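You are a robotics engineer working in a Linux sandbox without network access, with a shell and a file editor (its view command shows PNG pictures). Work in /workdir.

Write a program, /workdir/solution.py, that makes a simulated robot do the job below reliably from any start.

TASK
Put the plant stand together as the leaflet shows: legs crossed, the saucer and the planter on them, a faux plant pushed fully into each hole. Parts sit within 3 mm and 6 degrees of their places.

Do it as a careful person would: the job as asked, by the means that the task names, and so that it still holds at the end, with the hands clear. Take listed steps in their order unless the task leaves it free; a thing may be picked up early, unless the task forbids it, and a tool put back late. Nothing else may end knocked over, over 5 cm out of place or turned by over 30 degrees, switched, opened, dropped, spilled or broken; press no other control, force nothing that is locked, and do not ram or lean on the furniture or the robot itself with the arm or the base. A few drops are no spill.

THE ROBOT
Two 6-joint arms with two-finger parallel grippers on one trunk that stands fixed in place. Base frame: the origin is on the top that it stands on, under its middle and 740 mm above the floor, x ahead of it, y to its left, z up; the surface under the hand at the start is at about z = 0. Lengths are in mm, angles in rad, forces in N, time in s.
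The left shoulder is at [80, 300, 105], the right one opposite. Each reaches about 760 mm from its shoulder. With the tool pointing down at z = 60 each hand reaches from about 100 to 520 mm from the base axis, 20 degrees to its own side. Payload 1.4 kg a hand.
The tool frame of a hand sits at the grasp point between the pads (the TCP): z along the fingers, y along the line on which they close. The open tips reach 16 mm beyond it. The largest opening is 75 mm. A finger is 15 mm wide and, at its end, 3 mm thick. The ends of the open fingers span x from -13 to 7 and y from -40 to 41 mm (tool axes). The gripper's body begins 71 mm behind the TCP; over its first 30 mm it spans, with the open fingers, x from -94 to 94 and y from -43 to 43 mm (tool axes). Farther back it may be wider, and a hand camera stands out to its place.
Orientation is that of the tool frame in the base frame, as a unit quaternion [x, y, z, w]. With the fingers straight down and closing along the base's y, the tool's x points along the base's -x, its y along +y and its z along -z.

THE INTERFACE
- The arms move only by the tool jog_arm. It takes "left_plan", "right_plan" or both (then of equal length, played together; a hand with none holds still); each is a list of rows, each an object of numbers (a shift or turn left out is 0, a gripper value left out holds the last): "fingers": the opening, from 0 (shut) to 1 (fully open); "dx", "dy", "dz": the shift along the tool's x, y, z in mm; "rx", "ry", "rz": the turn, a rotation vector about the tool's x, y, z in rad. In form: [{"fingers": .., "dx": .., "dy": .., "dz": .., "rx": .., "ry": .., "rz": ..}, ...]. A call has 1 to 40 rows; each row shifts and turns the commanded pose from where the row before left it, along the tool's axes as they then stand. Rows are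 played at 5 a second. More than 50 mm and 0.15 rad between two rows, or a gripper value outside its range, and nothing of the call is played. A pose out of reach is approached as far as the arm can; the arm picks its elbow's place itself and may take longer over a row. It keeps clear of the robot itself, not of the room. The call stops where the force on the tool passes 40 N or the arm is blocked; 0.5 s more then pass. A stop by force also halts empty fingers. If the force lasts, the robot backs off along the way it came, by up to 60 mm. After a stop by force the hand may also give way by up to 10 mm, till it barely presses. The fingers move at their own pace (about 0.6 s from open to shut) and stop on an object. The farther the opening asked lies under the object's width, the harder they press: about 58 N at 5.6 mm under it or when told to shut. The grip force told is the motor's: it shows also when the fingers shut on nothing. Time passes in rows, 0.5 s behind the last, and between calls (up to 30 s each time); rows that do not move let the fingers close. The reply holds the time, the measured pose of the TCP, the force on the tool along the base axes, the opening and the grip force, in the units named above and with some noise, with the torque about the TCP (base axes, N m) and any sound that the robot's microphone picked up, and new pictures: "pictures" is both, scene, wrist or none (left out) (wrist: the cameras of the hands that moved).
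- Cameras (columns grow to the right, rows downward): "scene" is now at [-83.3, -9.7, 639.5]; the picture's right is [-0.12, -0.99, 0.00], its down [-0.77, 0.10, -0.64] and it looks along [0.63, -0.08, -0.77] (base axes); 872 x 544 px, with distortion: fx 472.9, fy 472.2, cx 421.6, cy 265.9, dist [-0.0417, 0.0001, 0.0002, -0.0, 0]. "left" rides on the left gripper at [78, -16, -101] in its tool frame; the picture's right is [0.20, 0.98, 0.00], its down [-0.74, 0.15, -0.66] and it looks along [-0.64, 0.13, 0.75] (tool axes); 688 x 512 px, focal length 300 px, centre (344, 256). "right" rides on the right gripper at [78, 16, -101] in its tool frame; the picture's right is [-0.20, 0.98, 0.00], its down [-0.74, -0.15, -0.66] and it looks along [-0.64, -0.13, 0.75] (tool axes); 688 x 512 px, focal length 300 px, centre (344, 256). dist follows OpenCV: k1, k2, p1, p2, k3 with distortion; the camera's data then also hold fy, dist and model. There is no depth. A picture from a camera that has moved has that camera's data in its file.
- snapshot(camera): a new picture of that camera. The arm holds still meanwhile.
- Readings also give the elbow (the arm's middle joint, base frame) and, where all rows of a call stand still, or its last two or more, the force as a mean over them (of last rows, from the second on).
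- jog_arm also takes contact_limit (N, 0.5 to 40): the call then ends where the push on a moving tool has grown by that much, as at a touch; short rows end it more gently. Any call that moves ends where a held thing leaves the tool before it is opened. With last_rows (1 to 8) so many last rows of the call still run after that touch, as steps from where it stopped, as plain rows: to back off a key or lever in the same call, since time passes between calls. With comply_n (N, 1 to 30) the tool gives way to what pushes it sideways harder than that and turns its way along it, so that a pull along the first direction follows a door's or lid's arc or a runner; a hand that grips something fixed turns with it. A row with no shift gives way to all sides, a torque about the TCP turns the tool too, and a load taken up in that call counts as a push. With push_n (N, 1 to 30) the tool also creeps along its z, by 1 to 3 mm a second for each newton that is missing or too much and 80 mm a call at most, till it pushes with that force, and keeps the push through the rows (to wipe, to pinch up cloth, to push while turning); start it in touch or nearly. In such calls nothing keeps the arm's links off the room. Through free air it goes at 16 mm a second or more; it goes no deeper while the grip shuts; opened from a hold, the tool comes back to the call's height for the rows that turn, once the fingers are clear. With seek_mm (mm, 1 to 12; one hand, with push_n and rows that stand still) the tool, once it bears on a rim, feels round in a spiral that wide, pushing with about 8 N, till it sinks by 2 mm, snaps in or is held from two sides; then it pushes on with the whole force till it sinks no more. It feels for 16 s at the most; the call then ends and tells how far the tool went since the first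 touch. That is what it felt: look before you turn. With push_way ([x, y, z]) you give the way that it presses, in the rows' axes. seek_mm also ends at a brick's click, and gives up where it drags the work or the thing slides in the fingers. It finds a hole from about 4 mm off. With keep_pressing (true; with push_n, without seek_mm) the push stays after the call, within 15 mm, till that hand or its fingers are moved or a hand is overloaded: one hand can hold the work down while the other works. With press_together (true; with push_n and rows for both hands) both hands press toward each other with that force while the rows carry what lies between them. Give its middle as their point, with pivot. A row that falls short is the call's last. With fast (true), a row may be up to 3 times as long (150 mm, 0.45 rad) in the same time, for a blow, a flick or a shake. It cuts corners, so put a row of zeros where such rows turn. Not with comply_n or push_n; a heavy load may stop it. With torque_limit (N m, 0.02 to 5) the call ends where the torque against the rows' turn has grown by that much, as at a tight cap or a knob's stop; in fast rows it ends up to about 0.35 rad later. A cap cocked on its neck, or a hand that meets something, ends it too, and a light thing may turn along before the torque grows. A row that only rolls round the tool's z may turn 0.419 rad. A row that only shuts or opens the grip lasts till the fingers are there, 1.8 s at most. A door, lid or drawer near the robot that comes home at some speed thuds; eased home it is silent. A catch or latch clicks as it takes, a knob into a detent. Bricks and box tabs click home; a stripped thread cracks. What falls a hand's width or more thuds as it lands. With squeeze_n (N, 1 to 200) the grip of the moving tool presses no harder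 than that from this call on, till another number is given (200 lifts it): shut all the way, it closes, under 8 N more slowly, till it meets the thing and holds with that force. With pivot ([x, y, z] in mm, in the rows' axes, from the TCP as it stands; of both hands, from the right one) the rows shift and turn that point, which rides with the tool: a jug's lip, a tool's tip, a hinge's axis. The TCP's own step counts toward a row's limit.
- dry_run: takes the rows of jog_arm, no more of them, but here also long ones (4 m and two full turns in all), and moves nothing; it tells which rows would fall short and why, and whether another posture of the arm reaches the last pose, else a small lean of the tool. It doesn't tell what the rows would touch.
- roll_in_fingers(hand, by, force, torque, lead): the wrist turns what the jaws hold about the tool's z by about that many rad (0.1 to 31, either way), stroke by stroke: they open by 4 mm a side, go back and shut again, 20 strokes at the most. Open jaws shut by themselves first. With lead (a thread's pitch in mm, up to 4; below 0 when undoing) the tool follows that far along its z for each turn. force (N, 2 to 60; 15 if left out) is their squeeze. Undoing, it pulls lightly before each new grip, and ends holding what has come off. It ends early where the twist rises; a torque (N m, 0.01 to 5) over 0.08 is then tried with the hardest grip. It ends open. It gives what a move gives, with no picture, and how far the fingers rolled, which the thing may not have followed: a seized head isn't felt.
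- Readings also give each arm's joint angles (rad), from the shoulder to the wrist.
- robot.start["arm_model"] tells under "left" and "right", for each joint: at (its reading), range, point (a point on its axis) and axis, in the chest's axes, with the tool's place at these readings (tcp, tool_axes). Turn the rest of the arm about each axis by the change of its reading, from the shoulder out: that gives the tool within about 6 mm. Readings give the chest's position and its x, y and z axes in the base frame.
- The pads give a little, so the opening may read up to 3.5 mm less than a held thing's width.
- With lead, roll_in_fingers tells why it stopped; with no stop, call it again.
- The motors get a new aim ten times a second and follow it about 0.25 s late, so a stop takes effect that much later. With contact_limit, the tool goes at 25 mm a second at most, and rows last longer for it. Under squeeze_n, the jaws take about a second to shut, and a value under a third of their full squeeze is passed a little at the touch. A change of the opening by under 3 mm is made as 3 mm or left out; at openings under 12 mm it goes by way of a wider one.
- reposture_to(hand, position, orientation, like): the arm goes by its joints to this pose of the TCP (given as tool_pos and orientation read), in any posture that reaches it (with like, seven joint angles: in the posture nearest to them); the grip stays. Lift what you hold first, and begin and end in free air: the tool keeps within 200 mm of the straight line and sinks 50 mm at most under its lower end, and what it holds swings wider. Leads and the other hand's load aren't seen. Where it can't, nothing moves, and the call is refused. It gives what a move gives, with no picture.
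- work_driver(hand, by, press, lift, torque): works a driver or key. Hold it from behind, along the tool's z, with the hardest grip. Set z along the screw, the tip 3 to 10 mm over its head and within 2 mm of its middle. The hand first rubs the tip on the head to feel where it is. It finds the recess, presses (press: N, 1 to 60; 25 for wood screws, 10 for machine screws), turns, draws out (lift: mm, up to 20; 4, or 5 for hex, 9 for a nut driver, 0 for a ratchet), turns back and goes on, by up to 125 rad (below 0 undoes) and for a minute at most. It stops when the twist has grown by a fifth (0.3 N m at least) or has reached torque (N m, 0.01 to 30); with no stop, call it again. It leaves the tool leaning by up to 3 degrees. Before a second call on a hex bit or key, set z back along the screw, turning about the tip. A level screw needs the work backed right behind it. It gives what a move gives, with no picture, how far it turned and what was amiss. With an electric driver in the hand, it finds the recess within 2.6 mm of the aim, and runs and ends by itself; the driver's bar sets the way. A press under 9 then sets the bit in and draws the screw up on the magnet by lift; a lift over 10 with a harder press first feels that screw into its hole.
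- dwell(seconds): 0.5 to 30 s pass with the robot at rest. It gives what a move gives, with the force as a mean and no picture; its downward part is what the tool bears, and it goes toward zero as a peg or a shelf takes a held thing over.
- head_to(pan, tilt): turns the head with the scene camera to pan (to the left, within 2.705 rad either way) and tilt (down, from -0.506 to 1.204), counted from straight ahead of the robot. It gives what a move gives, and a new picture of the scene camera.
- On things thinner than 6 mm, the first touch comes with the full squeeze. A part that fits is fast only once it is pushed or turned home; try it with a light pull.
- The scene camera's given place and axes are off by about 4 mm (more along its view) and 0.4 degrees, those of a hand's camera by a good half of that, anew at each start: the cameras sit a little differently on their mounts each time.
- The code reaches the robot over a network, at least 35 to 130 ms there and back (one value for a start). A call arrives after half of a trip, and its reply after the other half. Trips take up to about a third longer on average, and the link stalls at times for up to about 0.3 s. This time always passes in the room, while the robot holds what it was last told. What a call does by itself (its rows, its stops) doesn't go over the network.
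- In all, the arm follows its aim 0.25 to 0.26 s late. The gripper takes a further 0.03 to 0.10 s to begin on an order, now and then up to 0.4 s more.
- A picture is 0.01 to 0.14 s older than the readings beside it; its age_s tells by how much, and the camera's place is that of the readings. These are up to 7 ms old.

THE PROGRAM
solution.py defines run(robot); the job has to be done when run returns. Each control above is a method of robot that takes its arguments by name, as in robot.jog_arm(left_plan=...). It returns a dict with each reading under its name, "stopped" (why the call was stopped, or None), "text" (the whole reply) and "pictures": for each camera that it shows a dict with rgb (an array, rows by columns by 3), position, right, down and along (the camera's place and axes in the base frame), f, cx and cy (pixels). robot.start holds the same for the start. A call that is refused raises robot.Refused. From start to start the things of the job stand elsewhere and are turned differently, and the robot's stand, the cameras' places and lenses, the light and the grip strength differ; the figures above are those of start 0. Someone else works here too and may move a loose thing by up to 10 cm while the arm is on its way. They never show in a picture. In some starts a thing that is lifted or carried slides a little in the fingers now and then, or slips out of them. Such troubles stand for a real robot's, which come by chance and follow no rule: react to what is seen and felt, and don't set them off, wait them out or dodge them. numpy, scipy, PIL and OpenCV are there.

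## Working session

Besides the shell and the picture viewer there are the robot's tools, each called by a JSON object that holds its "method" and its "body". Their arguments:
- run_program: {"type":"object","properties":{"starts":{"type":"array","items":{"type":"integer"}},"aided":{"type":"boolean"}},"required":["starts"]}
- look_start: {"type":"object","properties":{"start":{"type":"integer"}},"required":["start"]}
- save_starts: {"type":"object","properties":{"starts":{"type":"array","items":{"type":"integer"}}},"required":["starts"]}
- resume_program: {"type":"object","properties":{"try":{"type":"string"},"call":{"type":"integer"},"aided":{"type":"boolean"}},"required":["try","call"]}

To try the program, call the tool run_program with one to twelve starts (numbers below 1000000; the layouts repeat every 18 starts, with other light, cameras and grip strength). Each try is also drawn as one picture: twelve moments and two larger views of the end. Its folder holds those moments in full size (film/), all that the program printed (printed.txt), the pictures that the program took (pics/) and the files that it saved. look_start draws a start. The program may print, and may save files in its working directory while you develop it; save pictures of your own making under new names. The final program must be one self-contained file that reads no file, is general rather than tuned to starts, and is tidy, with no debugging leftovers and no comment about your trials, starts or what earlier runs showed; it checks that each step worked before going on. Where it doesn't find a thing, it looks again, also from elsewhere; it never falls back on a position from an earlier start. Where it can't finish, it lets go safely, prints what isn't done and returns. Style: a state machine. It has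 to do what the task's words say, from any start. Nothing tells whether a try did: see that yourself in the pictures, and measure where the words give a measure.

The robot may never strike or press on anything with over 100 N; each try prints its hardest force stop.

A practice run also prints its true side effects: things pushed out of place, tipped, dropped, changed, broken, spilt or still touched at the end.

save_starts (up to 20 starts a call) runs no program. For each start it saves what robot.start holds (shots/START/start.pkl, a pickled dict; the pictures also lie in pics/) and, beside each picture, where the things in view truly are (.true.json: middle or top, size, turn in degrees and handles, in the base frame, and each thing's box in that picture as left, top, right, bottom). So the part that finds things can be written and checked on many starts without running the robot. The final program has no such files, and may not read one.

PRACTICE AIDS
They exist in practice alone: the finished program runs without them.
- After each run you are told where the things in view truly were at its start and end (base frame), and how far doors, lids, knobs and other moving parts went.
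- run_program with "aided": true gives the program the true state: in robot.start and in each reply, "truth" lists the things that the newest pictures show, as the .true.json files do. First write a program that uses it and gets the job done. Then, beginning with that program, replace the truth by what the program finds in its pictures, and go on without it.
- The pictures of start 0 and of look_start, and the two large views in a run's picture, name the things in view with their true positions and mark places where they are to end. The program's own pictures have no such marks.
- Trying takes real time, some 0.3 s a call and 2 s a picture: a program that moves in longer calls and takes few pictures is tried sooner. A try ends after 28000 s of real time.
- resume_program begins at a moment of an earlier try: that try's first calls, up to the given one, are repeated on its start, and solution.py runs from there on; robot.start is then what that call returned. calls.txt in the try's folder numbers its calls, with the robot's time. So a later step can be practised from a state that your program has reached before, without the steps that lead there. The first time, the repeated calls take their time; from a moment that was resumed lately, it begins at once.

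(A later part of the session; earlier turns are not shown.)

```bash
cd /workdir; cat src/d_arm.py; tail -60 runs/026_start40/log.txt | cut -c1-260; cat dev/logrun.py
```

```text
# ---------------------------------------------------------------- arms
# Friction gives each joint a dead band. A joint is moved by commanding it past the band's edge
# and is then left with its command in the band's middle. For a small step the command only
# flicks past the edge, as a joint that is dragged breaks loose with a jump.

FRICTION = np.array([0.65, 1.15, 1.1, 1.3, 1.15, 0.85]) * DEG
STIFFNESS = np.array([80e3, 80e3, 80e3, 10e3, 10e3, 10e3])
SUBSETS = (np.arange(1, 64)[:, None] >> np.arange(6)) & 1
OPENING, EMPTY = 75.0, 1.2


class Trouble(Exception):
    """A step that didn't work out."""


class Arm:
    """One arm: its readings, its command and what is known of its joints' dead bands."""

    def __init__(self, hand, base, reply):
        self.hand = hand
        self.model = Calibration(hand, base)
        self.bias, self.band = np.zeros(6), FRICTION.copy()
        self.sent = None
        self.adrift = True
        self.held = None
        self.take(reply)

    def take(self, reply):
        value = lambda key: reply[f'{self.hand}_{key}']
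        T = from_quaternion(value('orientation'), value('tool_pos'))
        self.read = inverse_kinematics(inv(arm_root(self.hand)) @ T)
        self.width, self.force = value('width'), np.array(value('contact_force'))
        if self.sent is None:
            self.sent = self.read.copy()

    @property
    def q(self):
        return self.model.posture(self.read, self.sent)

    @property
    def T(self):
        return self.model.tool(self.q)

    def jacobian(self, point):
        frames = self.model.frames(self.q)
        axes = np.array([F[:3, axis] for F, axis in zip(frames, AXES)])
        return np.c_[axes, np.cross(axes, [apply(frames[6], point) - F[:3, 3] for F in frames[:6]])].T

    def swung(self, q, point, rise):
        """A posture with its shoulder turned so far that a point of the tool rises by so much."""
        Q = q + np.outer(np.linspace(0.4, -0.4, 17), np.eye(6)[1])
        heights = apply(self.model.tool(Q), [point])[:, 0, 2]
        return np.r_[q[0], np.interp(heights[8] + rise, heights, Q[:, 1]), q[2:]]

    def drag(self, path, pace):
        """Commands that drag the joints along a path of postures, and the way each goes last."""
        commands, way, last = [self.sent], np.zeros(6), self.q
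        for q in path:
            way = np.where(abs(q - last) > 0.15 * DEG, np.sign(q - last), way)
            lead = self.bias + 0.85 * way * self.band
            commands += [last + lead, q + lead] if norm(q - last) > 0.1 else [q + lead]
            last = q
        return rows_through([*commands, commands[-1], commands[-1], last + self.bias], pace), way

    def best_step(self, goal, point, allowed):
        """The joint step toward a goal that does best, given that each moved joint scatters."""
        local = pose(None, point)
        J, error = self.jacobian(point) / allowed[:, None], gap(self.T @ local, goal @ local) / allowed
        K = J * SUBSETS[:, None]
        KT = np.swapaxes(K, 1, 2)
        steps = np.linalg.solve(KT @ K + np.eye(6) / (3 * DEG)**2, KT @ error[:, None])[..., 0]
        scatter = np.minimum(0.06 * DEG + 0.25 * abs(steps), 0.2 * DEG) * SUBSETS
        return steps[np.argmin(norm(error - steps @ J.T)**2 + scatter**2 @ norm(J.T)**2)]

    def flick(self, step):
        """Commands that move the joints by a small step, and the share of it that each passes on."""
        small = abs(step) < 0.35 * DEG
        share = np.where(small, 0.35, 0.85)
        middle = self.q + self.bias + step
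        peak = self.q + self.bias + np.sign(step) * self.band + step / share
        rows = [peak, middle] if small.all() else [peak] + [np.where(small, middle, peak)] * 2 + [middle]
        return rows_through([self.sent, *rows], 45), share

    def learn(self, way, shortfall):
        """Shift the dead bands' edges by what the joints fell short in the way they went."""
        shortfall = np.clip(shortfall, -0.6 * DEG, 0.6 * DEG) * abs(way)
        self.bias = np.clip(self.bias + 0.25 * way * shortfall, -3 * DEG, 3 * DEG)
        self.band = np.clip(self.band + 0.3 * shortfall, 0.5 * FRICTION, 2 * FRICTION)


def rows_through(commands, pace):
    """Joint commands filled in, so that the tool goes about pace mm a row at the most."""
    commands, rows = np.clip(commands, LOW, HIGH), []
    for a, b in zip(commands, commands[1:]):
        T = chain(np.linspace(a, b, 9))[6]
        moves = np.array([gap(A, B) for A, B in zip(T, T[1:])])
        count = 8 * max(norm(moves[:, 3:]).max(), 320 * norm(moves[:, :3]).max()) / pace
        rows += list(np.linspace(a, b, int(count) + 2)[1:])
    return rows


class Rig:
    """Both arms and the three cameras, in the board's frame."""

    def __init__(self, robot, base, reply):
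        self.robot, self.base, self.reply = robot, base, reply
        self.arms = [Arm(hand, base, reply) for hand in SIDE]

    def take(self, reply):
        self.reply = reply
        for arm in self.arms:
            arm.take(reply)

    def play(self, arm, commands, rest=0, first=(), **options):
        """Send an arm a list of joint commands, then some rows of rest."""
        T = chain(np.array([arm.sent, *commands]))[6]
        plan = [dict(zip(('rx', 'ry', 'rz', 'dx', 'dy', 'dz'), gap(np.eye(4), D).tolist())) for D in inv(T[:-1]) @ T[1:]]
        plan += [{} for _ in range(rest)]
        plan[0].update(first)
        for k in range(0, len(plan), 40):
            self.take(self.robot.jog_arm(**{f'{arm.hand}_plan': plan[k:k + 40]}, **options))
            if self.reply['stopped'] or 'out of reach' in self.reply['text']:
                arm.sent, arm.adrift = arm.read.copy(), True
                raise Trouble(f'the {arm.hand} arm was stopped: {self.reply["stopped"] or "out of reach"}')
        arm.sent = [arm.sent, *commands][-1]

    def anchor(self, arm):
        """Give the arm its own pose as an absolute command, so that the command is known."""
        arm.sent = np.clip(arm.read, LOW + 0.01, HIGH - 0.01)
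        T = arm_root(arm.hand) @ chain(arm.sent)[6]
        v = rotvec(T[:3, :3])
        quaternion = np.r_[unit(v) * np.sin(norm(v) / 2), np.cos(norm(v) / 2)]
        self.take(self.robot.reposture_to(hand=arm.hand, position=T[:3, 3].tolist(),
                                          orientation=quaternion.tolist()))
        arm.adrift = False

    def follow(self, arm, path, pace, free=True):
        """Move along a path of postures. free: nothing is touched, so the arm can learn from it."""
        rows, way = arm.drag(path, pace)
        self.play(arm, rows)
        if free:
            arm.learn(way, (path[-1] - arm.q) * way)

    def swing(self, arm, point, rise, free=True):
        """Raise or lower a point of the tool by the shoulder alone: friction keeps the rest as it is."""
        self.follow(arm, [arm.swung(arm.q, point, rise)], 6, free)

    def press(self, arm, point, force):
        """Press down with a point of the tool, and slacken again."""
        for share in (0.5, 1, 1, 0):
            torque = arm.jacobian(point)[5] * -force * share
            self.play(arm, rows_through([arm.sent, arm.q + arm.bias + torque / STIFFNESS], 10), 1)

    def settle(self, arm, goal, point=np.zeros(3), allowed=spread(1, 1), tries=8):
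        """Step till a point of the tool is as near its goal as allowed. Returns the error."""
        local = pose(None, point)
        for left in range(tries, -1, -1):
            error = gap(arm.T @ local, goal @ local)
            if not left or max(norm((error / allowed).reshape(2, 3))) < 1:
                return error
            before, step = arm.q, arm.best_step(goal, point, allowed)
            rows, share = arm.flick(step)
            self.play(arm, rows)
            arm.learn(np.sign(step), (step - (arm.q - before)) * np.sign(step) / share)

    def grip(self, arm, width, force=200):
        self.play(arm, [], 8, {'fingers': float(np.clip(width / OPENING, 0, 1))}, squeeze_n=force)


choose 684s call312 succ r w42.1 [15.2 60.9  1.7]
decide 684s call312 succ r w42.1 
  look47 call314 rs 84 78 55 85 80 75 84 succ [-21.8 -35.7 205.2] t2.7 err[ 0.2  1.3 -0.8] yaw-0 t1
park 691s call315 succ r w42.1 
  TROUBLE Trouble('the right arm does not reach there')
recover 691s call315 succ r w42.1 
choose 694s call316 succ r w42.1 [10.4 71.   4.2]
decide 694s call316 succ r w42.1 
  look48 call318 rs 83 77 56 83 84 76 82 succ [-19.3 -32.2 215.4] t4.1 err[ 0.7  1.8 -1.6] yaw-0 t4
carry 695s call318 succ r w42.1 
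  look49 call322 rls 90 86 74 81 89 82 88 succ [-18.5 -27.7 185.8] t0.2 err[0.5 0.3 0.8] yaw-0 t1 | plan [  0.6  -0.4 110.5] t0.6 err[ 0.6 -0.4 -0.5] yaw-0 t0
align 708s call323 succ r w42.1 [ 5.5 27.8  0.8]
  look50 call325 rls 89 86 74 76 85 80 86 succ [-15.5 -29.4 172.8] t2.1 err[-0.5 -1.4  0.8] yaw-0 t1 | plan [  0.3  -0.8 110.1] t0.5 err[ 0.3 -0.8 -0.9] yaw0 t0
  TROUBLE Trouble('the succulent does not get to its place as it is held')
recover 709s call325 succ r w42.1 
choose 715s call327 succ r w42.1 [13.4 94.9  7.3]
decide 715s call327 succ r w42.1 
  look51 call329 rs 80 71 52 85 79 77 78 succ [-21.1 -36.  237.3] t7.6 err[-0.1  0.   0.3] yaw-0 t6
park 722s call330 succ r w42.1 
  TROUBLE Trouble('the right arm does not reach there')
recover 722s call330 succ r w42.1 
choose 725s call331 succ r w42.1 [13.2 92.8  7. ]
decide 725s call331 succ r w42.1 
  look52 call333 rs 82 69 52 83 80 76 77 succ [-20.2 -35.3 236.9] t7.3 err[ 0.8  0.7 -0.1] yaw-0 t6
park 726s call333 succ r w42.1 
  TROUBLE Trouble('the right arm does not reach there')
recover 726s call333 succ r w42.1 
choose 730s call334 succ r w42.1 [12.4 92.3  6.8]
decide 730s call334 succ r w42.1 
  look53 call336 rs 82 72 52 87 80 77 79 succ [-19.7 -34.9 236.5] t7.1 err[ 1.3  1.1 -0.5] yaw-0 t6
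carry 730s call336 succ r w42.1 
  look54 call340 rls 87 78 65 81 84 83 77 succ [ -7.  -12.6 203.6] t4.3 err[-0.   2.4  1.6] yaw-0 t4 | plan [  0.6   2.2 112. ] t0.4 err[0.6 2.2 1. ] yaw-0 t0
  TROUBLE ValueError('cannot convert float NaN to integer')
Traceback (most recent call last):
  File "solution.py", line 2133, in run
    try: b.run()
         ~~~~~^^
  File "solution.py", line 1791, in run
    state = state()
  File "solution.py", line 2127, in state
    try: return getattr(Builder,name)(s)
                ~~~~~~~~~~~~~~~~~~~~~^^^
  File "solution.py", line 1981, in carry
    self.glide(arm, self.lead_in())
    ~~~~~~~~~~^^^^^^^^^^^^^^^^^^^^^
  File "solution.py", line 1049, in glide
    self.follow(arm, Q.clip(LOW, HIGH), pace, free)
    ~~~~~~~~~~~^^^^^^^^^^^^^^^^^^^^^^^^^^^^^^^^^^^^
  File "solution.py", line 611, in follow
    rows, way = arm.drag(path, pace)
                ~~~~~~~~^^^^^^^^^^^^
  File "solution.py", line 535, in drag
    return rows_through([*commands, commands[-1], commands[-1], last + self.bias], pace), way
           ~~~~~~~~~~~~^^^^^^^^^^^^^^^^^^^^^^^^^^^^^^^^^^^^^^^^^^^^^^^^^^^^^^^^^^^^^^^^^
  File "solution.py", line 570, in rows_through
    rows += list(np.linspace(a, b, int(count) + 2)[1:])
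                                   ~~~^^^^^^^
ValueError: cannot convert float NaN to integer

END 737.8 [('notc', array([2.8, 2. , 0.4])), ('cros', array([0.7, 1.1, 0.8])), ('sauc', array([2.2, 1.5, 0.7])), ('plan', array([0.9, 1.5, 0.6])), ('succ', array([11.1, 57.6,  4. ])), ('succ', array([0.5, 1.1, 1.6])), ('cact', array([179.8, 150.5,  89.5]))]
import pickle,time,traceback
np.set_printoptions(precision=1,suppress=True,linewidth=170)
SOLIDS=[s for _,s in LIMBS]+[s for s,_ in hand_bodies('left',10)]
def pack(v): return dict(camera=v.camera,rgb=v.rgb,T=v.T,f=v.f,c=v.c,k=v.k,doubt=v.doubt,robot=[(SOLIDS.index(s),T) for s,T in v.robot])
KINDS={'notched leg frame':(NOTCHED,62.5),'crossing leg frame':(CROSSING,62.5),'gilt saucer':(SAUCER,8),'white planter':(PLANTER,41),'faux cactus':(CACTUS,49),'faux succulent':(SUCCULENT,28.5)}
HALF={k:h for k,h in KINDS.values()}
OUT=open('log.txt','w')
def say(*a): print(*a,file=OUT,flush=True)
class Spy:
    def __init__(s,r): s.r=r; s.start=r.start; s.Refused=r.Refused; s.truth={}; s.mat=None; s.clock=0; s.n=0
    def __getattr__(s,name):
        def call(**k):
            r=getattr(s.r,name)(**k); s.n+=1; s.clock=r.get('clock',s.clock)
            if r.get('stopped') or 'out of reach' in r['text'] or 'sound' in r['text'].lower() or 'heard' in r['text'].lower(): say('   REPLY',s.n,[l for l in r['text'].split('\n') if not l.startswith(('left_','right_','chest','head'))])
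            T=r.get('truth')
            if T and r.get('pictures'):
                T=T['things'] if isinstance(T,dict) else T
                for t in T:
                    if 'board' in t['name']: s.mat=np.r_[t['centre'][:2],6]
                s.truth=(s.truth if name=='snapshot' and s.prev=='pic' else [])+[t for t in T if t['name'] in KINDS]
            s.prev='pic' if r.get('pictures') and name!='snapshot' else ''
            return r
        return call
class Logged(Builder):
    count=0
    def true(s,t):
        if s.robot.mat is None or t.T is None: return ''
        c=apply(s.where(t),[0,0,HALF[t.kind]]); c2=[u for u in s.robot.truth if KINDS[u['name']][0] is t.kind]
        if not c2: return ''
        u=min(c2,key=lambda u:norm(u['centre']-s.robot.mat-c)); d=c-(u['centre']-s.robot.mat)
        return f" err{d} yaw{wrap(heading(s.where(t))-(u['yaw']+90*(t.kind is PLANTER))*DEG,2*np.pi/len(t.kind.turns))/DEG*(len(t.kind.turns)<4):.0f} t{u['tilt']}"
    def update(s,views,needed=()):
        rec=dict(views=[pack(v) for v in views],things=[(t.kind.name,None if t.T is None else s.where(t),t.done,s.holder(t) and s.holder(t).hand,t in needed) for t in s.things],tools=[a.T for a in s.arms],blues=s.blues,base=s.base,truth=s.robot.truth,mat=s.robot.mat)
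        pickle.dump(rec,open(f'look{s.count:03d}.pkl','wb')); s.count+=1
        super().update(views,needed)
        say(f'  look{s.count-1} call{s.robot.n}',''.join(v.camera[0]+('' if v.doubt[3]<2 else '?') for v in views),' '.join('--' if t.T is None else f'{t.match*100:.0f}' for t in s.things),
            ' | '.join(f'{t.kind.name[:4]} {apply(s.where(t),[0,0,HALF[t.kind]])} t{tilt(s.where(t))/DEG:.1f}{s.true(t)}' for t in needed if t.T is not None))
    def locate(s,views):
        pickle.dump(dict(views=[pack(v) for v in views],blues=s.blues,base=s.base),open(f'search{s.count:03d}.pkl','wb'))
        lost=s.lost(); super().locate(views)
        say('  located',' | '.join(f'{t.kind.name[:4]} '+('--' if t.T is None else f'{apply(t.T,[0,0,HALF[t.kind]])} t{tilt(t.T)/DEG:.0f}') for t in lost))
    def settle(s,arm,goal,point=np.zeros(3),allowed=spread(1,1),tries=8):
        n=s.robot.n; e0=gap(arm.T@shift(*point),goal@shift(*point))/spread(1,1); e=super().settle(arm,goal,point,allowed,tries)
        say('  settle',e0,s.robot.n-n,e/spread(1,1)); return e
    def press(s,arm,point,force):
        T=arm.T@shift(*point); super().press(arm,point,force); say('  press',force,gap(T,arm.T@shift(*point))/spread(1,1))
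def traced(name):
    def state(s):
        t=s.thing
        say(f'{name} {s.robot.clock:.0f}s call{s.robot.n}',*((t.kind.name[:4],s.arm.hand[0],f'w{s.arm.width}',s.misfit(t) if t.T is not None and name in('lower','seat','back_off','release','choose','align') and not s.lost() else '') if t else ()))
        try: return getattr(Builder,name)(s)
        except Exception as e: say('  TROUBLE',repr(e)); raise
    state.__name__=name; return state
for name in 'start learn survey choose approach take_hold decide offer park carry align lower seat back_off release recover finish'.split(): setattr(Logged,name,traced(name))
def run(robot):
    b=Logged(Spy(robot))
    try: b.run()
    except Exception: traceback.print_exc(); say(traceback.format_exc())
    say('END',b.robot.clock,[(t.kind.name[:4],b.misfit(t)) for t in b.things] if not b.lost() else '')
```

```bash
cd /workdir; grep -n "" runs/026_start40/log.txt | sed -n '/succ/p' | cut -c1-220 | sed -n 1,75p; cat src/a_geometry.py
```

```text
3:  located notc [ 0.4  0.2 62.7] t0 | cros [  60.4 -200.    62.5] t0 | sauc [-90.7 245.8   8.8] t1 | plan [ 84.3 198.2  40.6] t1 | succ [-145.1 -178.1   29.3] t13 | succ [-201.7 -274.    21. ] t168 | cact [-107.5  128.4
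66:approach 357s call163 succ r w75.1 
67:  look24 call169 rs 88 76 50 85 58 85 74 succ [-202.2 -273.4   21.5] t168.2 err[-0.2 -0.4 -0.5] yaw0 t167
68:  look25 call172 rs 85 72 57 83 68 85 71 succ [-202.  -273.2   21.3] t167.8 err[ 0.  -0.2 -0.7] yaw0 t167
71:take_hold 382s call176 succ r w34.3 
72:decide 389s call178 succ r w10.8 
73:  look26 call180 rs 88 72 58 83 77 84 73 succ [-203.3 -274.    43.7] t168.1 err[ 0.7  0.  -0.3] yaw0 t168
74:offer 390s call180 succ r w10.8 
75:  look27 call184 rs 76 82 45 74 0 78 71 succ [-142.7  -77.   227.7] t85.4 err[ 0.3 -0.  -0.3] yaw0 t84
76:approach 402s call184 succ l w74.8 
77:  look28 call188 ls 0 64 15 0 0 84 71 succ [-141.3  -77.1  228.1] t82.9 err[ 1.7 -0.1  0.1] yaw-0 t84
78:  look29 call191 ls 0 62 0 22 0 78 74 succ [-141.7  -77.9  229. ] t84.1 err[ 1.3 -0.9  1. ] yaw-0 t84
81:take_hold 418s call192 succ l w61.8 
82:decide 429s call196 succ l w41.9 
83:  look30 call198 l?s 0 62 0 60 0 75 74 succ [-142.6  -78.2  242.9] t84.5 err[-0.6 -1.2  1.9] yaw-0 t85
84:carry 438s call200 succ l w41.9 
85:  look31 call205 lrs 82 78 71 85 81 80 76 succ [-16.6  24.1 195.2] t2.7 err[0.4 1.1 0.2] yaw-0 t2 | plan [  0.3   0.5 110.6] t0.6 err[ 0.3  0.5 -0.4] yaw0 t0
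86:align 457s call206 succ l w41.9 [ 0.9 29.1  2. ]
87:  look32 call208 lrs 82 82 72 89 81 87 74 succ [-14.2  24.  173.1] t2.1 err[-0.2  0.   0.1] yaw0 t2 | plan [ -0.1  -0.  110.6] t0.5 err[-0.1 -0.  -0.4] yaw-0 t0
89:  look33 call215 lrs 88 80 74 89 81 86 68 succ [-16.6  25.4 177.3] t2.7 err[ 0.4 -0.6  0.3] yaw-0 t3 | plan [ -0.2  -0.6 110.5] t0.4 err[-0.2 -0.6 -0.5] yaw-0 t0
90:lower 465s call215 succ l w41.6 [ 3.2 32.8  2.3]
91:seat 471s call217 succ l w41.6 [0.9 0.6 0.2]
93:  look34 call223 lrs 86 83 74 82 84 83 79 succ [-14.   24.6 144.2] t2.3 err[ 0.   0.6 -0.8] yaw-0 t1 | plan [  0.2  -0.4 110.4] t0.5 err[ 0.2 -0.4 -0.6] yaw-0 t0
94:release 477s call223 succ l w41.6 [1.1 0.2 2.8]
95:  look35 call228 lrs 87 80 76 84 83 85 73 succ [-13.5  24.7 144.2] t0.5 err[ 0.5  0.7 -0.8] yaw-0 t0 | plan [  0.5   0.1 110.4] t0.5 err[ 0.5  0.1 -0.6] yaw0 t0
96:choose 486s call228 succ l w53.7 [0.6 0.3 0.9]
97:approach 486s call228 succ r w74.5 
100:  TROUBLE Trouble('the succulent is not where it was')
101:recover 501s call234 succ r w61.6 
102:choose 507s call236 succ r w61.6 
103:survey 507s call236 succ r w61.6 
105:  located succ [-101.6  -46.5   27.1] t152
106:choose 560s call255 succ r w74.5 [ 91.  117.2 152.4]
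107:approach 560s call255 succ l w74.8 
108:  look38 call259 ls? 82 82 69 60 53 0 64 succ [-101.1  -45.6   27.1] t152.1 err[-3.1 -1.6 -0.9] yaw0 t166
109:  look39 call262 ls? 80 87 69 49 51 0 65 succ [-101.3  -46.    27. ] t152.2 err[-3.3 -2.  -1. ] yaw0 t166
112:take_hold 587s call269 succ l w33.5 
113:decide 594s call271 succ l w10.8 
114:  look40 call273 ls? 80 88 70 46 88 0 59 succ [-101.8  -44.8   51.1] t157.3 err[ 1.2  0.2 -2.9] yaw0 t158
115:offer 595s call273 succ l w10.8 
116:  look41 call277 ls 76 69 45 72 83 68 74 succ [  33.1 -258.1  275.1] t77.4 err[ 1.1 -2.1  2.1] yaw-0 t77
117:approach 608s call277 succ r w74.5 
118:  look42 call281 rs 82 81 59 81 75 70 85 succ [  32.3 -257.1  273.7] t78.9 err[ 0.3 -1.1  0.7] yaw0 t77
119:  look43 call284 rs 77 80 61 82 74 68 82 succ [  32.8 -257.   272.3] t80.4 err[ 0.8 -1.  -0.7] yaw0 t77
122:take_hold 636s call294 succ r w61.6 
123:decide 647s call298 succ r w42.1 
124:  look44 call300 rs 87 79 71 72 83 70 79 succ [  33.9 -256.4  281. ] t77.6 err[ 1.9 -0.4 -2. ] yaw-0 t78
125:carry 657s call302 succ r w42.1 
126:  look45 call307 rls 84 89 79 80 90 77 85 succ [-13.4 -24.7 192.7] t1.8 err[-0.4  0.3  0.7] yaw-0 t1 | plan [  0.3   0.  110.5] t0.6 err[ 0.3  0.  -0.5] yaw-0 t0
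127:align 677s call308 succ r w42.1 [ 5.3 22.1  0.2]
128:  look46 call310 rls 86 90 82 77 80 81 87 succ [-16.1 -28.3 166.7] t1.0 err[-0.1 -0.3  0.7] yaw-0 t0 | plan [ -0.2  -0.4 110.2] t0.4 err[-0.2 -0.4 -0.8] yaw-0 t0
129:  TROUBLE Trouble('the succulent does not get to its place as it is held')
130:recover 678s call310 succ r w42.1 
131:choose 684s call312 succ r w42.1 [15.2 60.9  1.7]
132:decide 684s call312 succ r w42.1 
133:  look47 call314 rs 84 78 55 85 80 75 84 succ [-21.8 -35.7 205.2] t2.7 err[ 0.2  1.3 -0.8] yaw-0 t1
134:park 691s call315 succ r w42.1 
136:recover 691s call315 succ r w42.1 
137:choose 694s call316 succ r w42.1 [10.4 71.   4.2]
138:decide 694s call316 succ r w42.1 
139:  look48 call318 rs 83 77 56 83 84 76 82 succ [-19.3 -32.2 215.4] t4.1 err[ 0.7  1.8 -1.6] yaw-0 t4
140:carry 695s call318 succ r w42.1 
141:  look49 call322 rls 90 86 74 81 89 82 88 succ [-18.5 -27.7 185.8] t0.2 err[0.5 0.3 0.8] yaw-0 t1 | plan [  0.6  -0.4 110.5] t0.6 err[ 0.6 -0.4 -0.5] yaw-0 t0
142:align 708s call323 succ r w42.1 [ 5.5 27.8  0.8]
143:  look50 call325 rls 89 86 74 76 85 80 86 succ [-15.5 -29.4 172.8] t2.1 err[-0.5 -1.4  0.8] yaw-0 t1 | plan [  0.3  -0.8 110.1] t0.5 err[ 0.3 -0.8 -0.9] yaw0 t0
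144:  TROUBLE Trouble('the succulent does not get to its place as it is held')
145:recover 709s call325 succ r w42.1 
146:choose 715s call327 succ r w42.1 [13.4 94.9  7.3]
147:decide 715s call327 succ r w42.1 
148:  look51 call329 rs 80 71 52 85 79 77 78 succ [-21.1 -36.  237.3] t7.6 err[-0.1  0.   0.3] yaw-0 t6
149:park 722s call330 succ r w42.1 
151:recover 722s call330 succ r w42.1 
152:choose 725s call331 succ r w42.1 [13.2 92.8  7. ]
153:decide 725s call331 succ r w42.1 
154:  look52 call333 rs 82 69 52 83 80 76 77 succ [-20.2 -35.3 236.9] t7.3 err[ 0.8  0.7 -0.1] yaw-0 t6
from functools import lru_cache
from itertools import islice, permutations, product

import cv2
import numpy as np
from scipy.ndimage import map_coordinates, uniform_filter
from scipy.sparse.csgraph import dijkstra
from scipy.spatial import ConvexHull

# ---------------------------------------------------------------- geometry

DEG = np.pi / 180
X, Y, Z = np.eye(3)


def rot(v):
    return cv2.Rodrigues(np.asarray(v, float))[0]


def rotvec(R):
    return cv2.Rodrigues(np.ascontiguousarray(R))[0].ravel()


def pose(R=None, p=(0, 0, 0)):
    """A 4 x 4 pose, or a stack of them."""
    R, p = np.eye(3) if R is None else np.asarray(R), np.asarray(p, float)
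    T = np.zeros(np.broadcast_shapes(R.shape[:-2], p.shape[:-1]) + (4, 4))
    T[..., :3, :3], T[..., :3, 3], T[..., 3, 3] = R, p, 1
    return T


def shift(x=0.0, y=0.0, z=0.0):
    return pose(None, np.stack(np.broadcast_arrays(x, y, z), -1))


def turn(axis, angle):
    """The turn about the x, y or z axis (0, 1, 2) as a pose."""
    angle = np.asarray(angle, float)
    i, j = (axis + 1) % 3, (axis + 2) % 3
    T = np.zeros(angle.shape + (4, 4))
    T[..., axis, axis] = T[..., 3, 3] = 1
    T[..., i, i] = T[..., j, j] = np.cos(angle)
    T[..., j, i] = np.sin(angle)
    T[..., i, j] = -T[..., j, i]
    return T


def inv(T):
    R = np.swapaxes(T[..., :3, :3], -1, -2)
    return pose(R, -(R @ T[..., :3, 3:])[..., 0])


def apply(T, P):
    """Points moved by a pose, or by each of a stack of poses."""
    origin = T[:3, 3] if T.ndim == 2 else T[..., None, :3, 3]
    return np.asarray(P, float) @ np.swapaxes(T[..., :3, :3], -1, -2) + origin


def nudge(T, x):
    """T turned by x[:3] about its own origin and shifted by x[3:], both in the outer axes."""
    return pose(rot(x[:3]) @ T[:3, :3], T[:3, 3] + x[3:])


def gap(A, B):
    """The nudge that takes A to B."""
    return np.r_[rotvec(B[:3, :3] @ A[:3, :3].T), B[:3, 3] - A[:3, 3]]


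def norm(v):
    return np.linalg.norm(v, axis=-1)


def unit(v):
    return v / np.maximum(norm(v), 1e-12)[..., None]


def wrap(angle, period=2 * np.pi):
    return (angle + period / 2) % period - period / 2


def heading(T):
    return np.arctan2(T[1, 0], T[0, 0])


def tilt(T):
    return np.arccos(np.clip(T[2, 2], -1, 1))


def frame_of(right, down, along, position):
    U, _, V = np.linalg.svd(np.array([right, down, along], float).T)
    return pose(U @ V, position)


def from_quaternion(quaternion, position):
    v, w = np.array(quaternion[:3], float), quaternion[3]
    return pose(rot(unit(v) * 2 * np.arctan2(norm(v), w)), position)


def spread(degrees, mm):
    """Standard deviations of a nudge."""
    return np.r_[np.broadcast_to(degrees, 3) * DEG, np.broadcast_to(mm, 3)]


# ---------------------------------------------------------------- kinematics
# Joints: yaw, shoulder, elbow, wrist pitch, wrist yaw, roll. At zero the upper arm stands
# upright and the tool points down. Positions count from the arm's own first joint.

SIDE = {'left': 1.0, 'right': -1.0}
LOW = np.array([-2.55, -1.535, -1.535, -3.106, -1.535, -2.059])
HIGH = np.array([2.55, 2.059, 1.483, -0.035, 1.535, 2.059])
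AXES = (2, 1, 1, 1, 0, 2)
DOWN = pose(np.diag([-1.0, 1.0, -1.0]))
LINKS = np.array([shift(), shift(20), shift(z=264), shift(245, 0, 60), shift(z=-74), shift(),
                  DOWN @ shift(44, 0, 166.3)])


def arm_root(hand):
    return shift(60, 300 * SIDE[hand], 105)


def chain(q, links=LINKS):
    """The frames of the six links and of the tool, for one posture or a stack of them."""
    frames, T = [], links[0]
    for i, axis in enumerate(AXES):
        frames.append(T @ turn(axis, q[..., i]))
        T = frames[-1] @ links[i + 1]
    return frames + [T]


def inverse_kinematics(T):
    """The posture for a tool pose of the ideal arm; NaN where it is too far."""
    wrist = T @ inv(LINKS[6])
    x, y, z = np.moveaxis(wrist[..., :3, 3], -1, 0)
    yaw = np.arctan2(y, x)
    M = turn(2, -yaw) @ wrist
    pitch = np.arctan2(M[..., 0, 2], M[..., 2, 2])
    r, z = np.hypot(x, y) - 20 + 74 * np.sin(pitch), z + 74 * np.cos(pitch)
    span = np.hypot(r, z)
    with np.errstate(invalid='ignore'):
        shoulder = np.arctan2(r, z) - np.arccos((264**2 + span**2 - 245**2 - 60**2) / (528 * span))
    fore = np.arctan2(60, 245) - np.arctan2(z - 264 * np.cos(shoulder), r - 264 * np.sin(shoulder))
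    return np.stack([yaw, shoulder, fore - shoulder, wrap(pitch - fore + np.pi / 2) - np.pi / 2,
                     np.arcsin(np.clip(-M[..., 1, 2], -1, 1)),
                     np.arctan2(M[..., 1, 0], M[..., 1, 1])], -1)


def joint_room(q):
    """How far a posture is from the nearest joint limit."""
    return np.nan_to_num(np.minimum(q - LOW, HIGH - q).min(-1), nan=-1.0)


def tool_pose(position, azimuth=0.0, lean=0.0, side=0.0, roll=0.0):
    return (pose(None, position) @ turn(2, azimuth) @ turn(1, -np.asarray(lean)) @ turn(0, side)
            @ turn(2, roll) @ DOWN)
```

```bash
cd /workdir; cat dev/sim.py dev/devbase.py dev/build.sh dev/ed.py; cat src/c_calib.py
```

```text
"""Kinematic dry run of the state machine on the true layouts: ideal arm, perfect sight."""
from lib import *
class R:
    class Refused(Exception): pass
    def dwell(s,**k): return None
class Dry(Builder):
    def __init__(s,n):
        T=truth(n); mat=[t for t in T if 'board' in t['name']][0]['centre']
        st=pickle.load(open(f'/workdir/shots/{n}/start.pkl','rb'))
        Planner.__init__(s,R(),shift(-mat[0],-mat[1],-6),st); s.calibrated=True; s.surveys=s.seatings=0; s.log=[]
        tr=[from_truth(t,mat) for t in T if t['name'] in KINDS]
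        if n==7: t=Thing(SUCCULENT); t.T=shift(-214.6,-251.5,-6); tr.append(t)
        for t in s.things:
            k=[u for u in tr if u.kind is t.kind][0]; tr.remove(k); t.T=k.T
        for a in s.arms: a.read=a.sent=np.array([0.1*SIDE[a.hand],-0.45,-0.1,-0.25,0,0]); a.adrift=False
    def take(s,r): pass
    def start(s): return s.choose
    def follow(s,arm,path,pace,free=True): arm.read=arm.sent=np.array(path[-1])
    def settle(s,arm,goal,point=None,allowed=None,tries=0): arm.read=arm.sent=arm.model.solve(goal); return np.zeros(6)
    def press(s,*a): pass
    def grip(s,arm,w,f=0): arm.width=w or s.thing.kind.widths[s.hold]
    def look(s,*a): return [View.__new__(View)]
    def update(s,v,needed=()):
        for t in s.things: t.match=1
    def seat(s):
        s.settle(s.arm,s.target()); return s.release
    def approach(s):
        k=s.thing.kind; G=s.where(s.thing)@s.grasp; g=k.grasps[s.hold]
        s.log.append(f'{k.name[:4]}{s.thing.hole if s.thing.hole else ""}:{s.arm.hand[0].upper()} {np.arccos(-g[2,2])/DEG:.0f}/{np.arccos(-G[2,2])/DEG:.0f}'); return super().approach()
    def best_pick(s,*a):
        r=super().best_pick(*a); s.cost=r[0]; return r
    def take_hold(s): s.log[-1]+=f' c{s.cost:.1f}'; return super().take_hold()
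    def park(s): r=super().park(); s.log.append(f'PARK{s.thing.T[:2,3].round()}'); return r
    def offer(s): r=super().offer(); T=s.where(s.thing); s.log.append(f'OFFER{T[:3,3].round()} t{tilt(T)/DEG:.0f}'); return r
    def viewpoint(s,*a):
        r=super().viewpoint(*a)
        if not r: s.log.append('NOVIEW')
        return r
if __name__=='__main__':
  for n in eval(sys.argv[1]):
    t0=time.time(); d=Dry(n); d.run(); print(n,' | '.join(d.log),f'{time.time()-t0:.0f}s',flush=True)
import pickle, os
np.set_printoptions(precision=2,suppress=True,linewidth=170)
class Dev:
    def __init__(s,robot):
        s.robot=robot; s.r=robot.start; s.cmd={h:read_pose(s.r,h) for h in SIDE}; s.log=[]
    def play(s,h,path,pics='none',still=0,**k):
        for U in path:
            assert margin(ik(h,U))>0.0,(U,ik(h,U))
        rows=rows_along(s.cmd[h],path)+[{}]*still
        while rows:
            s.r=s.robot.jog_arm(**{h+'_plan':rows[:40]},pictures=pics if len(rows)<=40 else 'none',**k); rows=rows[40:]
        s.cmd[h]=path[-1]
        M=read_pose(s.r,h)
        print(h,'cmd',s.cmd[h][:3,3],'err',M[:3,3]-s.cmd[h][:3,3],np.degrees(rotvec(M[:3,:3]@s.cmd[h][:3,:3].T)),s.r['stopped'],s.r[h+'_contact_force'],s.r['clock'],'REACH' if 'reach' in s.r['text'] else '')
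        s.log.append(dict(h=h,cmd=s.cmd[h],r=s.r))
    def go(s,h,T,pics='none',**k): s.play(h,line(s.cmd[h],T),pics,**k)
    def gq(s,h,T,pics='none',**k):
        a,b=ik(h,s.cmd[h]),ik(h,T)
        n=int(np.ceil(np.abs(a-b).sum()/0.1))+1
        n=max(2,min(n,int(np.ceil(np.linalg.norm(a-b)/0.06))+1))
        s.play(h,[fk(h,a+(b-a)*t) for t in np.arange(1,n+1)/n],pics,**k)
    def save(s): pickle.dump(s.log,open('log.pkl','wb'))
#!/bin/bash
cd /workdir/src; for f in [a-x]_*.py; do python3 -c "import sys; print(open('$f').read().rstrip()+'\n\n')"; done > /workdir/solution.py; cat ${1:-z_run.py} >> /workdir/solution.py
def sub(f,a,b,n=1):
    f='/workdir/src/'+f; s=open(f).read(); assert s.count(a)>=1,(f,a); assert n==0 or s.count(a)==n,(f,a,s.count(a)); open(f,'w').write(s.replace(a,b))
def between(f,a,b,new):
    f='/workdir/src/'+f; s=open(f).read(); i=s.index(a); j=s.index(b,i) if b else len(s); open(f,'w').write(s[:i]+new+s[j:])
# ---------------------------------------------------------------- calibration

class Calibration:
    """Where the tool truly is. Learned from the hand camera's poses on the grid.

    The unknowns are a nudge of each link, the share of a joint's lag behind its command that
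    is give in its gear, and how far the joints sag under the arm's weight.
    """

    def __init__(self, hand, base):
        self.root = base @ arm_root(hand)
        self.mount = camera_mount(hand)
        links = np.tile(spread(0.5, 0.3), (7, 1))
        links[0], links[6] = spread(1.5, 7), spread(0.2, 0.7)
        links[np.arange(6), AXES] = 2.5 * DEG
        self.expected = np.r_[np.zeros(42), 0.33, 0.05, 0.03, 0.04, 0.15, 0.11,
                              np.array([0, 0.8, 0.1, 0.3, 0.3, 0]) * DEG]
        self.prior = np.r_[links.ravel(), [0.05] * 6, [0.005] * 6]**-2.0
        self.samples = []
        self.adopt(self.expected)

    def adopt(self, x):
        self.x, self.give, self.sag = x, x[42:48], x[48:]
        self.links = LINKS @ [nudge(np.eye(4), link) for link in x[:42].reshape(7, 6)]
        self.links[0] = self.root @ self.links[0]

    @staticmethod
    def weight(q):
        """The pull of gravity on each joint, roughly and as a share of its most."""
        upper, fore, hand = np.moveaxis(np.cumsum(q[..., 1:4], -1), -1, 0)
        wrist = -np.sin(hand) * np.cos(q[..., 4])
        elbow = 0.75 * np.cos(fore - 0.24) + 0.25 * wrist
        return np.stack([0 * hand, 0.65 * np.sin(upper) + 0.35 * elbow, elbow, wrist,
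                         -np.cos(hand) * np.sin(q[..., 4]), 0 * hand], -1)

    def posture(self, read, sent):
        return read - self.give * (sent - read)

    def frames(self, q):
        return chain(q + self.sag * self.weight(q), self.links)

    def tool(self, q):
        return self.frames(q)[6]

    def solve(self, T, rounds=4):
        """The postures that put the tool at T."""
        ideal = inv(self.root) @ T
        for _ in range(rounds):
            q = np.clip(inverse_kinematics(ideal), LOW - 0.2, HIGH + 0.2)
            ideal = chain(q)[6] @ inv(self.tool(q)) @ T
        q = inverse_kinematics(ideal)
        missed = norm(self.tool(q)[..., :3, 3] - T[..., :3, 3]) > 1
        return np.where(missed[..., None], np.nan, q)

    def camera(self, read, sent):
        return self.tool(self.posture(read, sent)) @ self.mount

    def fit(self, level=True):
        """Fit the samples, the newest ones most closely. level: their x and y count too."""
        read, sent, seen, information = map(np.array, zip(*self.samples))
        age = np.minimum(np.arange(len(read))[::-1], 6 * level)
        floor = np.outer(0.25 + age / 8 if level else age + 1, spread(0.08, 0.5))[..., None]**2 * np.eye(6)
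        V = np.linalg.inv(np.linalg.inv(information) + floor + np.diag([0, 0, 0, 1e6, 1e6, 0]) * (not level))
        for _ in range(3):
            q = self.posture(read, sent)
            frames = self.frames(q)
            camera = frames[6] @ self.mount
            error = np.array([gap(a, b) for a, b in zip(camera, seen)])
            J = np.zeros((len(q), 6, 54))
            for i, F in enumerate(frames):
                axes = (F @ turn(AXES[i], -q[:, i]) if i < 6 else F)[:, :3, :3]
                J[:, :3, 6 * i:6 * i + 3] = J[:, 3:, 6 * i + 3:6 * i + 6] = axes
                J[:, 3:, 6 * i:6 * i + 3] = np.cross(axes, camera[:, :3, 3:] - F[:, :3, 3:], axis=1)
            joints = J[..., 6 * np.arange(6) + AXES]
            J[..., 42:48], J[..., 48:] = joints * (read - sent)[:, None], joints * self.weight(q)[:, None]
            misfit = np.einsum('ni,nij,nj->n', error, V, error)
            JV = np.swapaxes(J, 1, 2) @ (V / (1 + misfit / max(30, 3 * np.median(misfit)))[:, None, None])
            self.adopt(self.x + np.linalg.solve((JV @ J).sum(0) + np.diag(self.prior),
                                                (JV @ error[..., None]).sum(0)[:, 0]
                                                - self.prior * (self.x - self.expected)))
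```

```bash
cd /workdir; cat src/j_eyes.py; cat dev/brief.py
```

```text
# ---------------------------------------------------------------- looking

# Spots on and beside the board that each hand looks at to see everything.
SIGHTS = {'left': [(70, 230), (-90, 210), (0, 100), (0, 0), (90, 20), (-80, 40), (20, -110), (40, 170)],
          'right': [(60, -200), (-130, -290), (-150, -170), (-80, -60), (0, 0), (100, -60), (-20, -240), (-110, -220)]}


def place_board(picture):
    """The robot's base in the board's frame, from a picture of the scene camera."""
    view = View('scene', picture)
    given = view.T
    view.T = inv(find_board(view)) @ given
    found = locate_on_grid(view, spread([0.4, 0.4, 1.5], [10, 10, 4]))
    if found:
        view.T = found[0]
        view.T[:2, 3] += cell_shift([view])
    return view.T @ inv(given)


class Looker(Mover):
    """Takes pictures, tells from where, and keeps track of the things in them."""

    def __init__(self, robot, base, reply):
        super().__init__(robot, base, reply)
        self.blues = {camera: [] for camera in (*SIDE, 'scene')}

    def shoot(self, arms, scene):
        """Views from some hands, and from the head, posed as the robot's model has it."""
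        pictures = {}
        if arms:
            self.take(self.robot.jog_arm(**{f'{arm.hand}_plan': [{}] for arm in arms}, pictures='wrist'))
            pictures.update(self.reply['pictures'])
        if scene:
            pictures.update(self.robot.snapshot(camera='scene')['pictures'])
        views = [View(name, pictures[name]) for name in [arm.hand for arm in arms] + ['scene'] * scene]
        for view, arm in zip(views, [*arms, None]):
            view.T = arm.T @ arm.model.mount if arm else self.base @ view.T
            view.robot = [body for other in self.arms for body in arm_bodies(other)
                          if other is not arm or body[0] is not CAMERA_CASE]
        return views

    def develop(self, views):
        """Give views their tints, which count from the board's colour as each camera sees it."""
        for view in views:
            view.tints, view.smooth = view.colours(0.8), cv2.GaussianBlur(view.rgb, (0, 0), 0.6)
            board, blues = board_pixels(view, 5), self.blues[view.camera]
            if board.sum() > 1000 and len(blues) < 8:
                blues.append(np.median(view.tints[board], 0)[:2])
        for view in views:
            view.tints -= np.r_[np.median(self.blues[view.camera], 0), np.percentile(view.tints[::4, ::4, 2], 75)]
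        return views

    def look(self, arms, scene=True):
        """Views posed by the board's grid. Each one also refines its arm's calibration."""
        views = self.shoot(arms, scene)
        for view, arm in zip(views, [*arms, None]):
            found = locate_on_grid(view, spread(1, 4) if arm else spread(0.6, 5))
            if found and arm:
                arm.model.samples.append((arm.read, arm.sent, *found))
                arm.model.fit()
                view.T = arm.T @ arm.model.mount
            elif found:
                view.T = found[0]
            view.doubt = spread(0.1, 0.7) if found else spread(0.4, 3)
        return self.develop(views)

    def tour(self, arm, spots, span=(250, 400)):
        """Bring the hand's camera to look at spots, each from another side, and yield at each."""
        before = []
        unlike = lambda T: sum(1.5 * np.exp(-((T[:, :3, :3] - R)**2).sum((1, 2))) for R in before)
        for spot in spots:
            if self.viewpoint(arm, np.r_[spot, 15.0] + circles([(30, 0)], 5), span, (35, 80), unlike):
                before.append((arm.T @ arm.model.mount)[:3, :3])
                yield

    def calibrate(self, arm):
        """Look at the board from many postures and learn the arm from that. Returns the views."""
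        model = arm.model
        shots = [(*self.shoot([arm], False), arm.read, arm.sent) for _ in self.tour(arm, SIGHTS[arm.hand])]
        model.mount = fit_mount(arm.hand, [view for view, *_ in shots])
        located, model.samples = [], []
        for view, read, sent in shots:
            view.T = model.camera(read, sent)
            found = locate_on_grid(view, spread(5, 20))
            if found:
                view.T = found[0]
                model.samples.append((read, sent, *found))
                located.append(view)
        if len(located) < 4:
            raise Trouble(f'the {arm.hand} hand does not see the board')
        model.fit(level=False)
        offsets = np.array([(T - model.camera(read, sent))[:2, 3] for read, sent, T, _ in model.samples])
        common = np.angle(np.exp(2j * np.pi / GRID * offsets).sum(0)) * GRID / (2 * np.pi)
        for view, offset in zip(located, offsets):
            view.T[:2, 3] -= GRID * np.round((offset - common) / GRID)
        cells = cell_shift(located)
        for view in located:
            view.T[:2, 3] += cells
        model.adopt(model.x + np.r_[0, 0, 0, common + cells, np.zeros(49)])
        model.fit()
        for view, read, sent in shots:
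            view.doubt = spread(0.05, 0.3)
            if view not in located:
                view.T, view.doubt = model.camera(read, sent), spread(0.4, 3)
            view.robot = [body for body in arm_bodies(arm, model.posture(read, sent)) if body[0] is not CAMERA_CASE]
            view.robot += arm_bodies(self.other(arm))
        return self.develop([view for view, *_ in shots])

    def expect(self, thing, camera):
        """The guess that a thing is about where it was, for views that are led by a camera."""
        T, arm = self.where(thing), self.holder(thing)
        if arm:
            return Guess(thing.kind, T, arm.T, spread([4, 6, 4], [3, 1, 3] if arm.hand == camera else 4))
        doubt = (spread([0.5, 0.5, 1.5], [1.5, 1.5, 0.7]) if thing.done else spread(1.2, 2) if norm(T[:2, 3]) < 45
                 else spread([0.4, 0.4, 2], [2, 2, 0.7]) if tilt(T) < 5 * DEG else spread([1.5, 1.5, 4], [3, 3, 0.8]))
        return Guess(thing.kind, T, shift(*apply(T, thing.kind.middle)), doubt)

    def widen(self, guess, thing, views):
        """Try again for a thing that has slid or turned further than was expected."""
        others, best, held = self.fixtures + self.parts([thing]), guess, self.holder(thing)
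        doubt = 2 * guess.doubt if held else np.maximum(3 * guess.doubt, spread([0, 0, 15], [12, 12, 0]))
        for angle in (0, -15, 15, -30, 30, -50, 50, -70, 70) if held else (0,):
            T = guess.pivot @ turn(1, angle * DEG) @ guess.local
            for reaches in ROUNDS:
                again = Guess(thing.kind, T, guess.pivot, doubt)
                fit_parts(views, [again], others, reaches)
                T = again.T
            best = max(best, again, key=lambda each: each.match)
            if best.match > MATCH + 0.15:
                break
        return best

    def update(self, views, needed=()):
        """Put the things' poses right by some views. A loose or needed thing that isn't there is lost."""
        known = [thing for thing in self.things if thing.T is not None]
        guesses = [self.expect(thing, views[0].camera) for thing in known]
        fit_parts(views, guesses, self.fixtures)
        for thing, guess in zip(known, guesses):
            arm, plain = self.holder(thing), guess.visible > 40 and (len(views) > 3 or not thing.done)
            if guess.match < MATCH and (thing in needed or plain and guess.match < 0.2):
                guess = self.widen(guess, thing, views)
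            thing.match, T = guess.match, guess.T
            if guess.match > FAINT:
                if thing.kind is PLANTER and not thing.done:
                    T = turn_to_holes(T, views, self.parts([thing]))
                thing.T = inv(arm.T) @ T if arm else raised(T, max((thing.kind.grounded(T) - T)[2, 3] - 2, 0))
            elif not arm and (thing in needed or plain and guess.match < 0.2):
                thing.T, thing.last_rest, thing.done = None, thing.T, False

    def observe(self, arms, *needed):
        """Look with some hands and the head, and measure the things from the first hand."""
        views = self.look(arms)
        views[0].doubt = spread(0.001, 0.001)
        self.update(views, needed)
        for thing in self.things:
            if thing.T is None or thing in needed and thing.match < FAINT:
                raise Trouble(f'the {thing.kind.name} is not where it was')

    def locate(self, views):
        """Search some views for the things that are lost: first as they would lie on the ground, then anyhow."""
        lost = self.lost()
        unlike = [thing for thing in self.things if all(thing.kind.samples[0][0] != other.kind.samples[0][0] for other in lost)]
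        evidence = Evidence(views, self.fixtures + self.parts(unlike))
        evidence.claim(self.parts() + [(PLINTH, arm.model.root) for arm in self.arms])
        for grounded in (True, False):
            for thing in self.lost():
                guess = search(thing.kind, evidence, grounded, self.fixtures + self.parts())
                if guess:
                    thing.T = guess.T
                    evidence.claim(thing.kind.at(thing.T))
        a, b = self.things[:2]
        if a in lost and b in lost and a.T is not None and b.T is not None:
            a.T, b.T = max(permutations([a.T, b.T]), key=lambda poses: self.frames_match(views, poses))

    def frames_match(self, views, poses):
        """How well the two leg frames, which differ only by their notches, fit at two poses."""
        guesses = [Guess(kind, T, T, spread(1, 1)) for kind, T in zip((NOTCHED, CROSSING), poses)]
        fit_parts(views, guesses, self.fixtures + self.parts(self.things[:2]), (2, 1, 0.7))
        return sum(guess.match for guess in guesses)
import sys,glob,re
for d in sorted(glob.glob(f'/workdir/runs/{sys.argv[1]}_start*'),key=lambda d:int(d.split('start')[1])):
    if len(sys.argv)>2 and d.split('start')[1] not in sys.argv[2:]: continue
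    try: L=open(d+'/log.txt').read().split('\n')
    except OSError: print(d,'no log'); continue
    out=[]
    for l in L:
        w=l.split()
        if not w: continue
        if w[0] in('take_hold',): out.append(f'{w[3]}:{w[4]}')
        elif w[0] in('park','offer','back_off','survey','finish'): out.append(w[0]+(w[2][4:] if w[0] in('survey','finish') else ''))
        elif w[0]=='DROP': out.append('DROP'+l[l.index('['):].replace(' ',''  ).replace('.','.')[:0]+' '+' '.join(l[l.index('['):].split()))
        elif w[0]=='TROUBLE': out.append('!'+l[l.index('(')+2:-2][:70]) if 'dropped' not in l else 0
        elif w[0]=='located' and len(out): out.append('{'+' '.join(w[1:])+'}')
        elif w[0] in('END','Traceback'): out.append(' '.join(w[:2]))
    print(d.split('/')[-1],' '.join(out),'\n')
```

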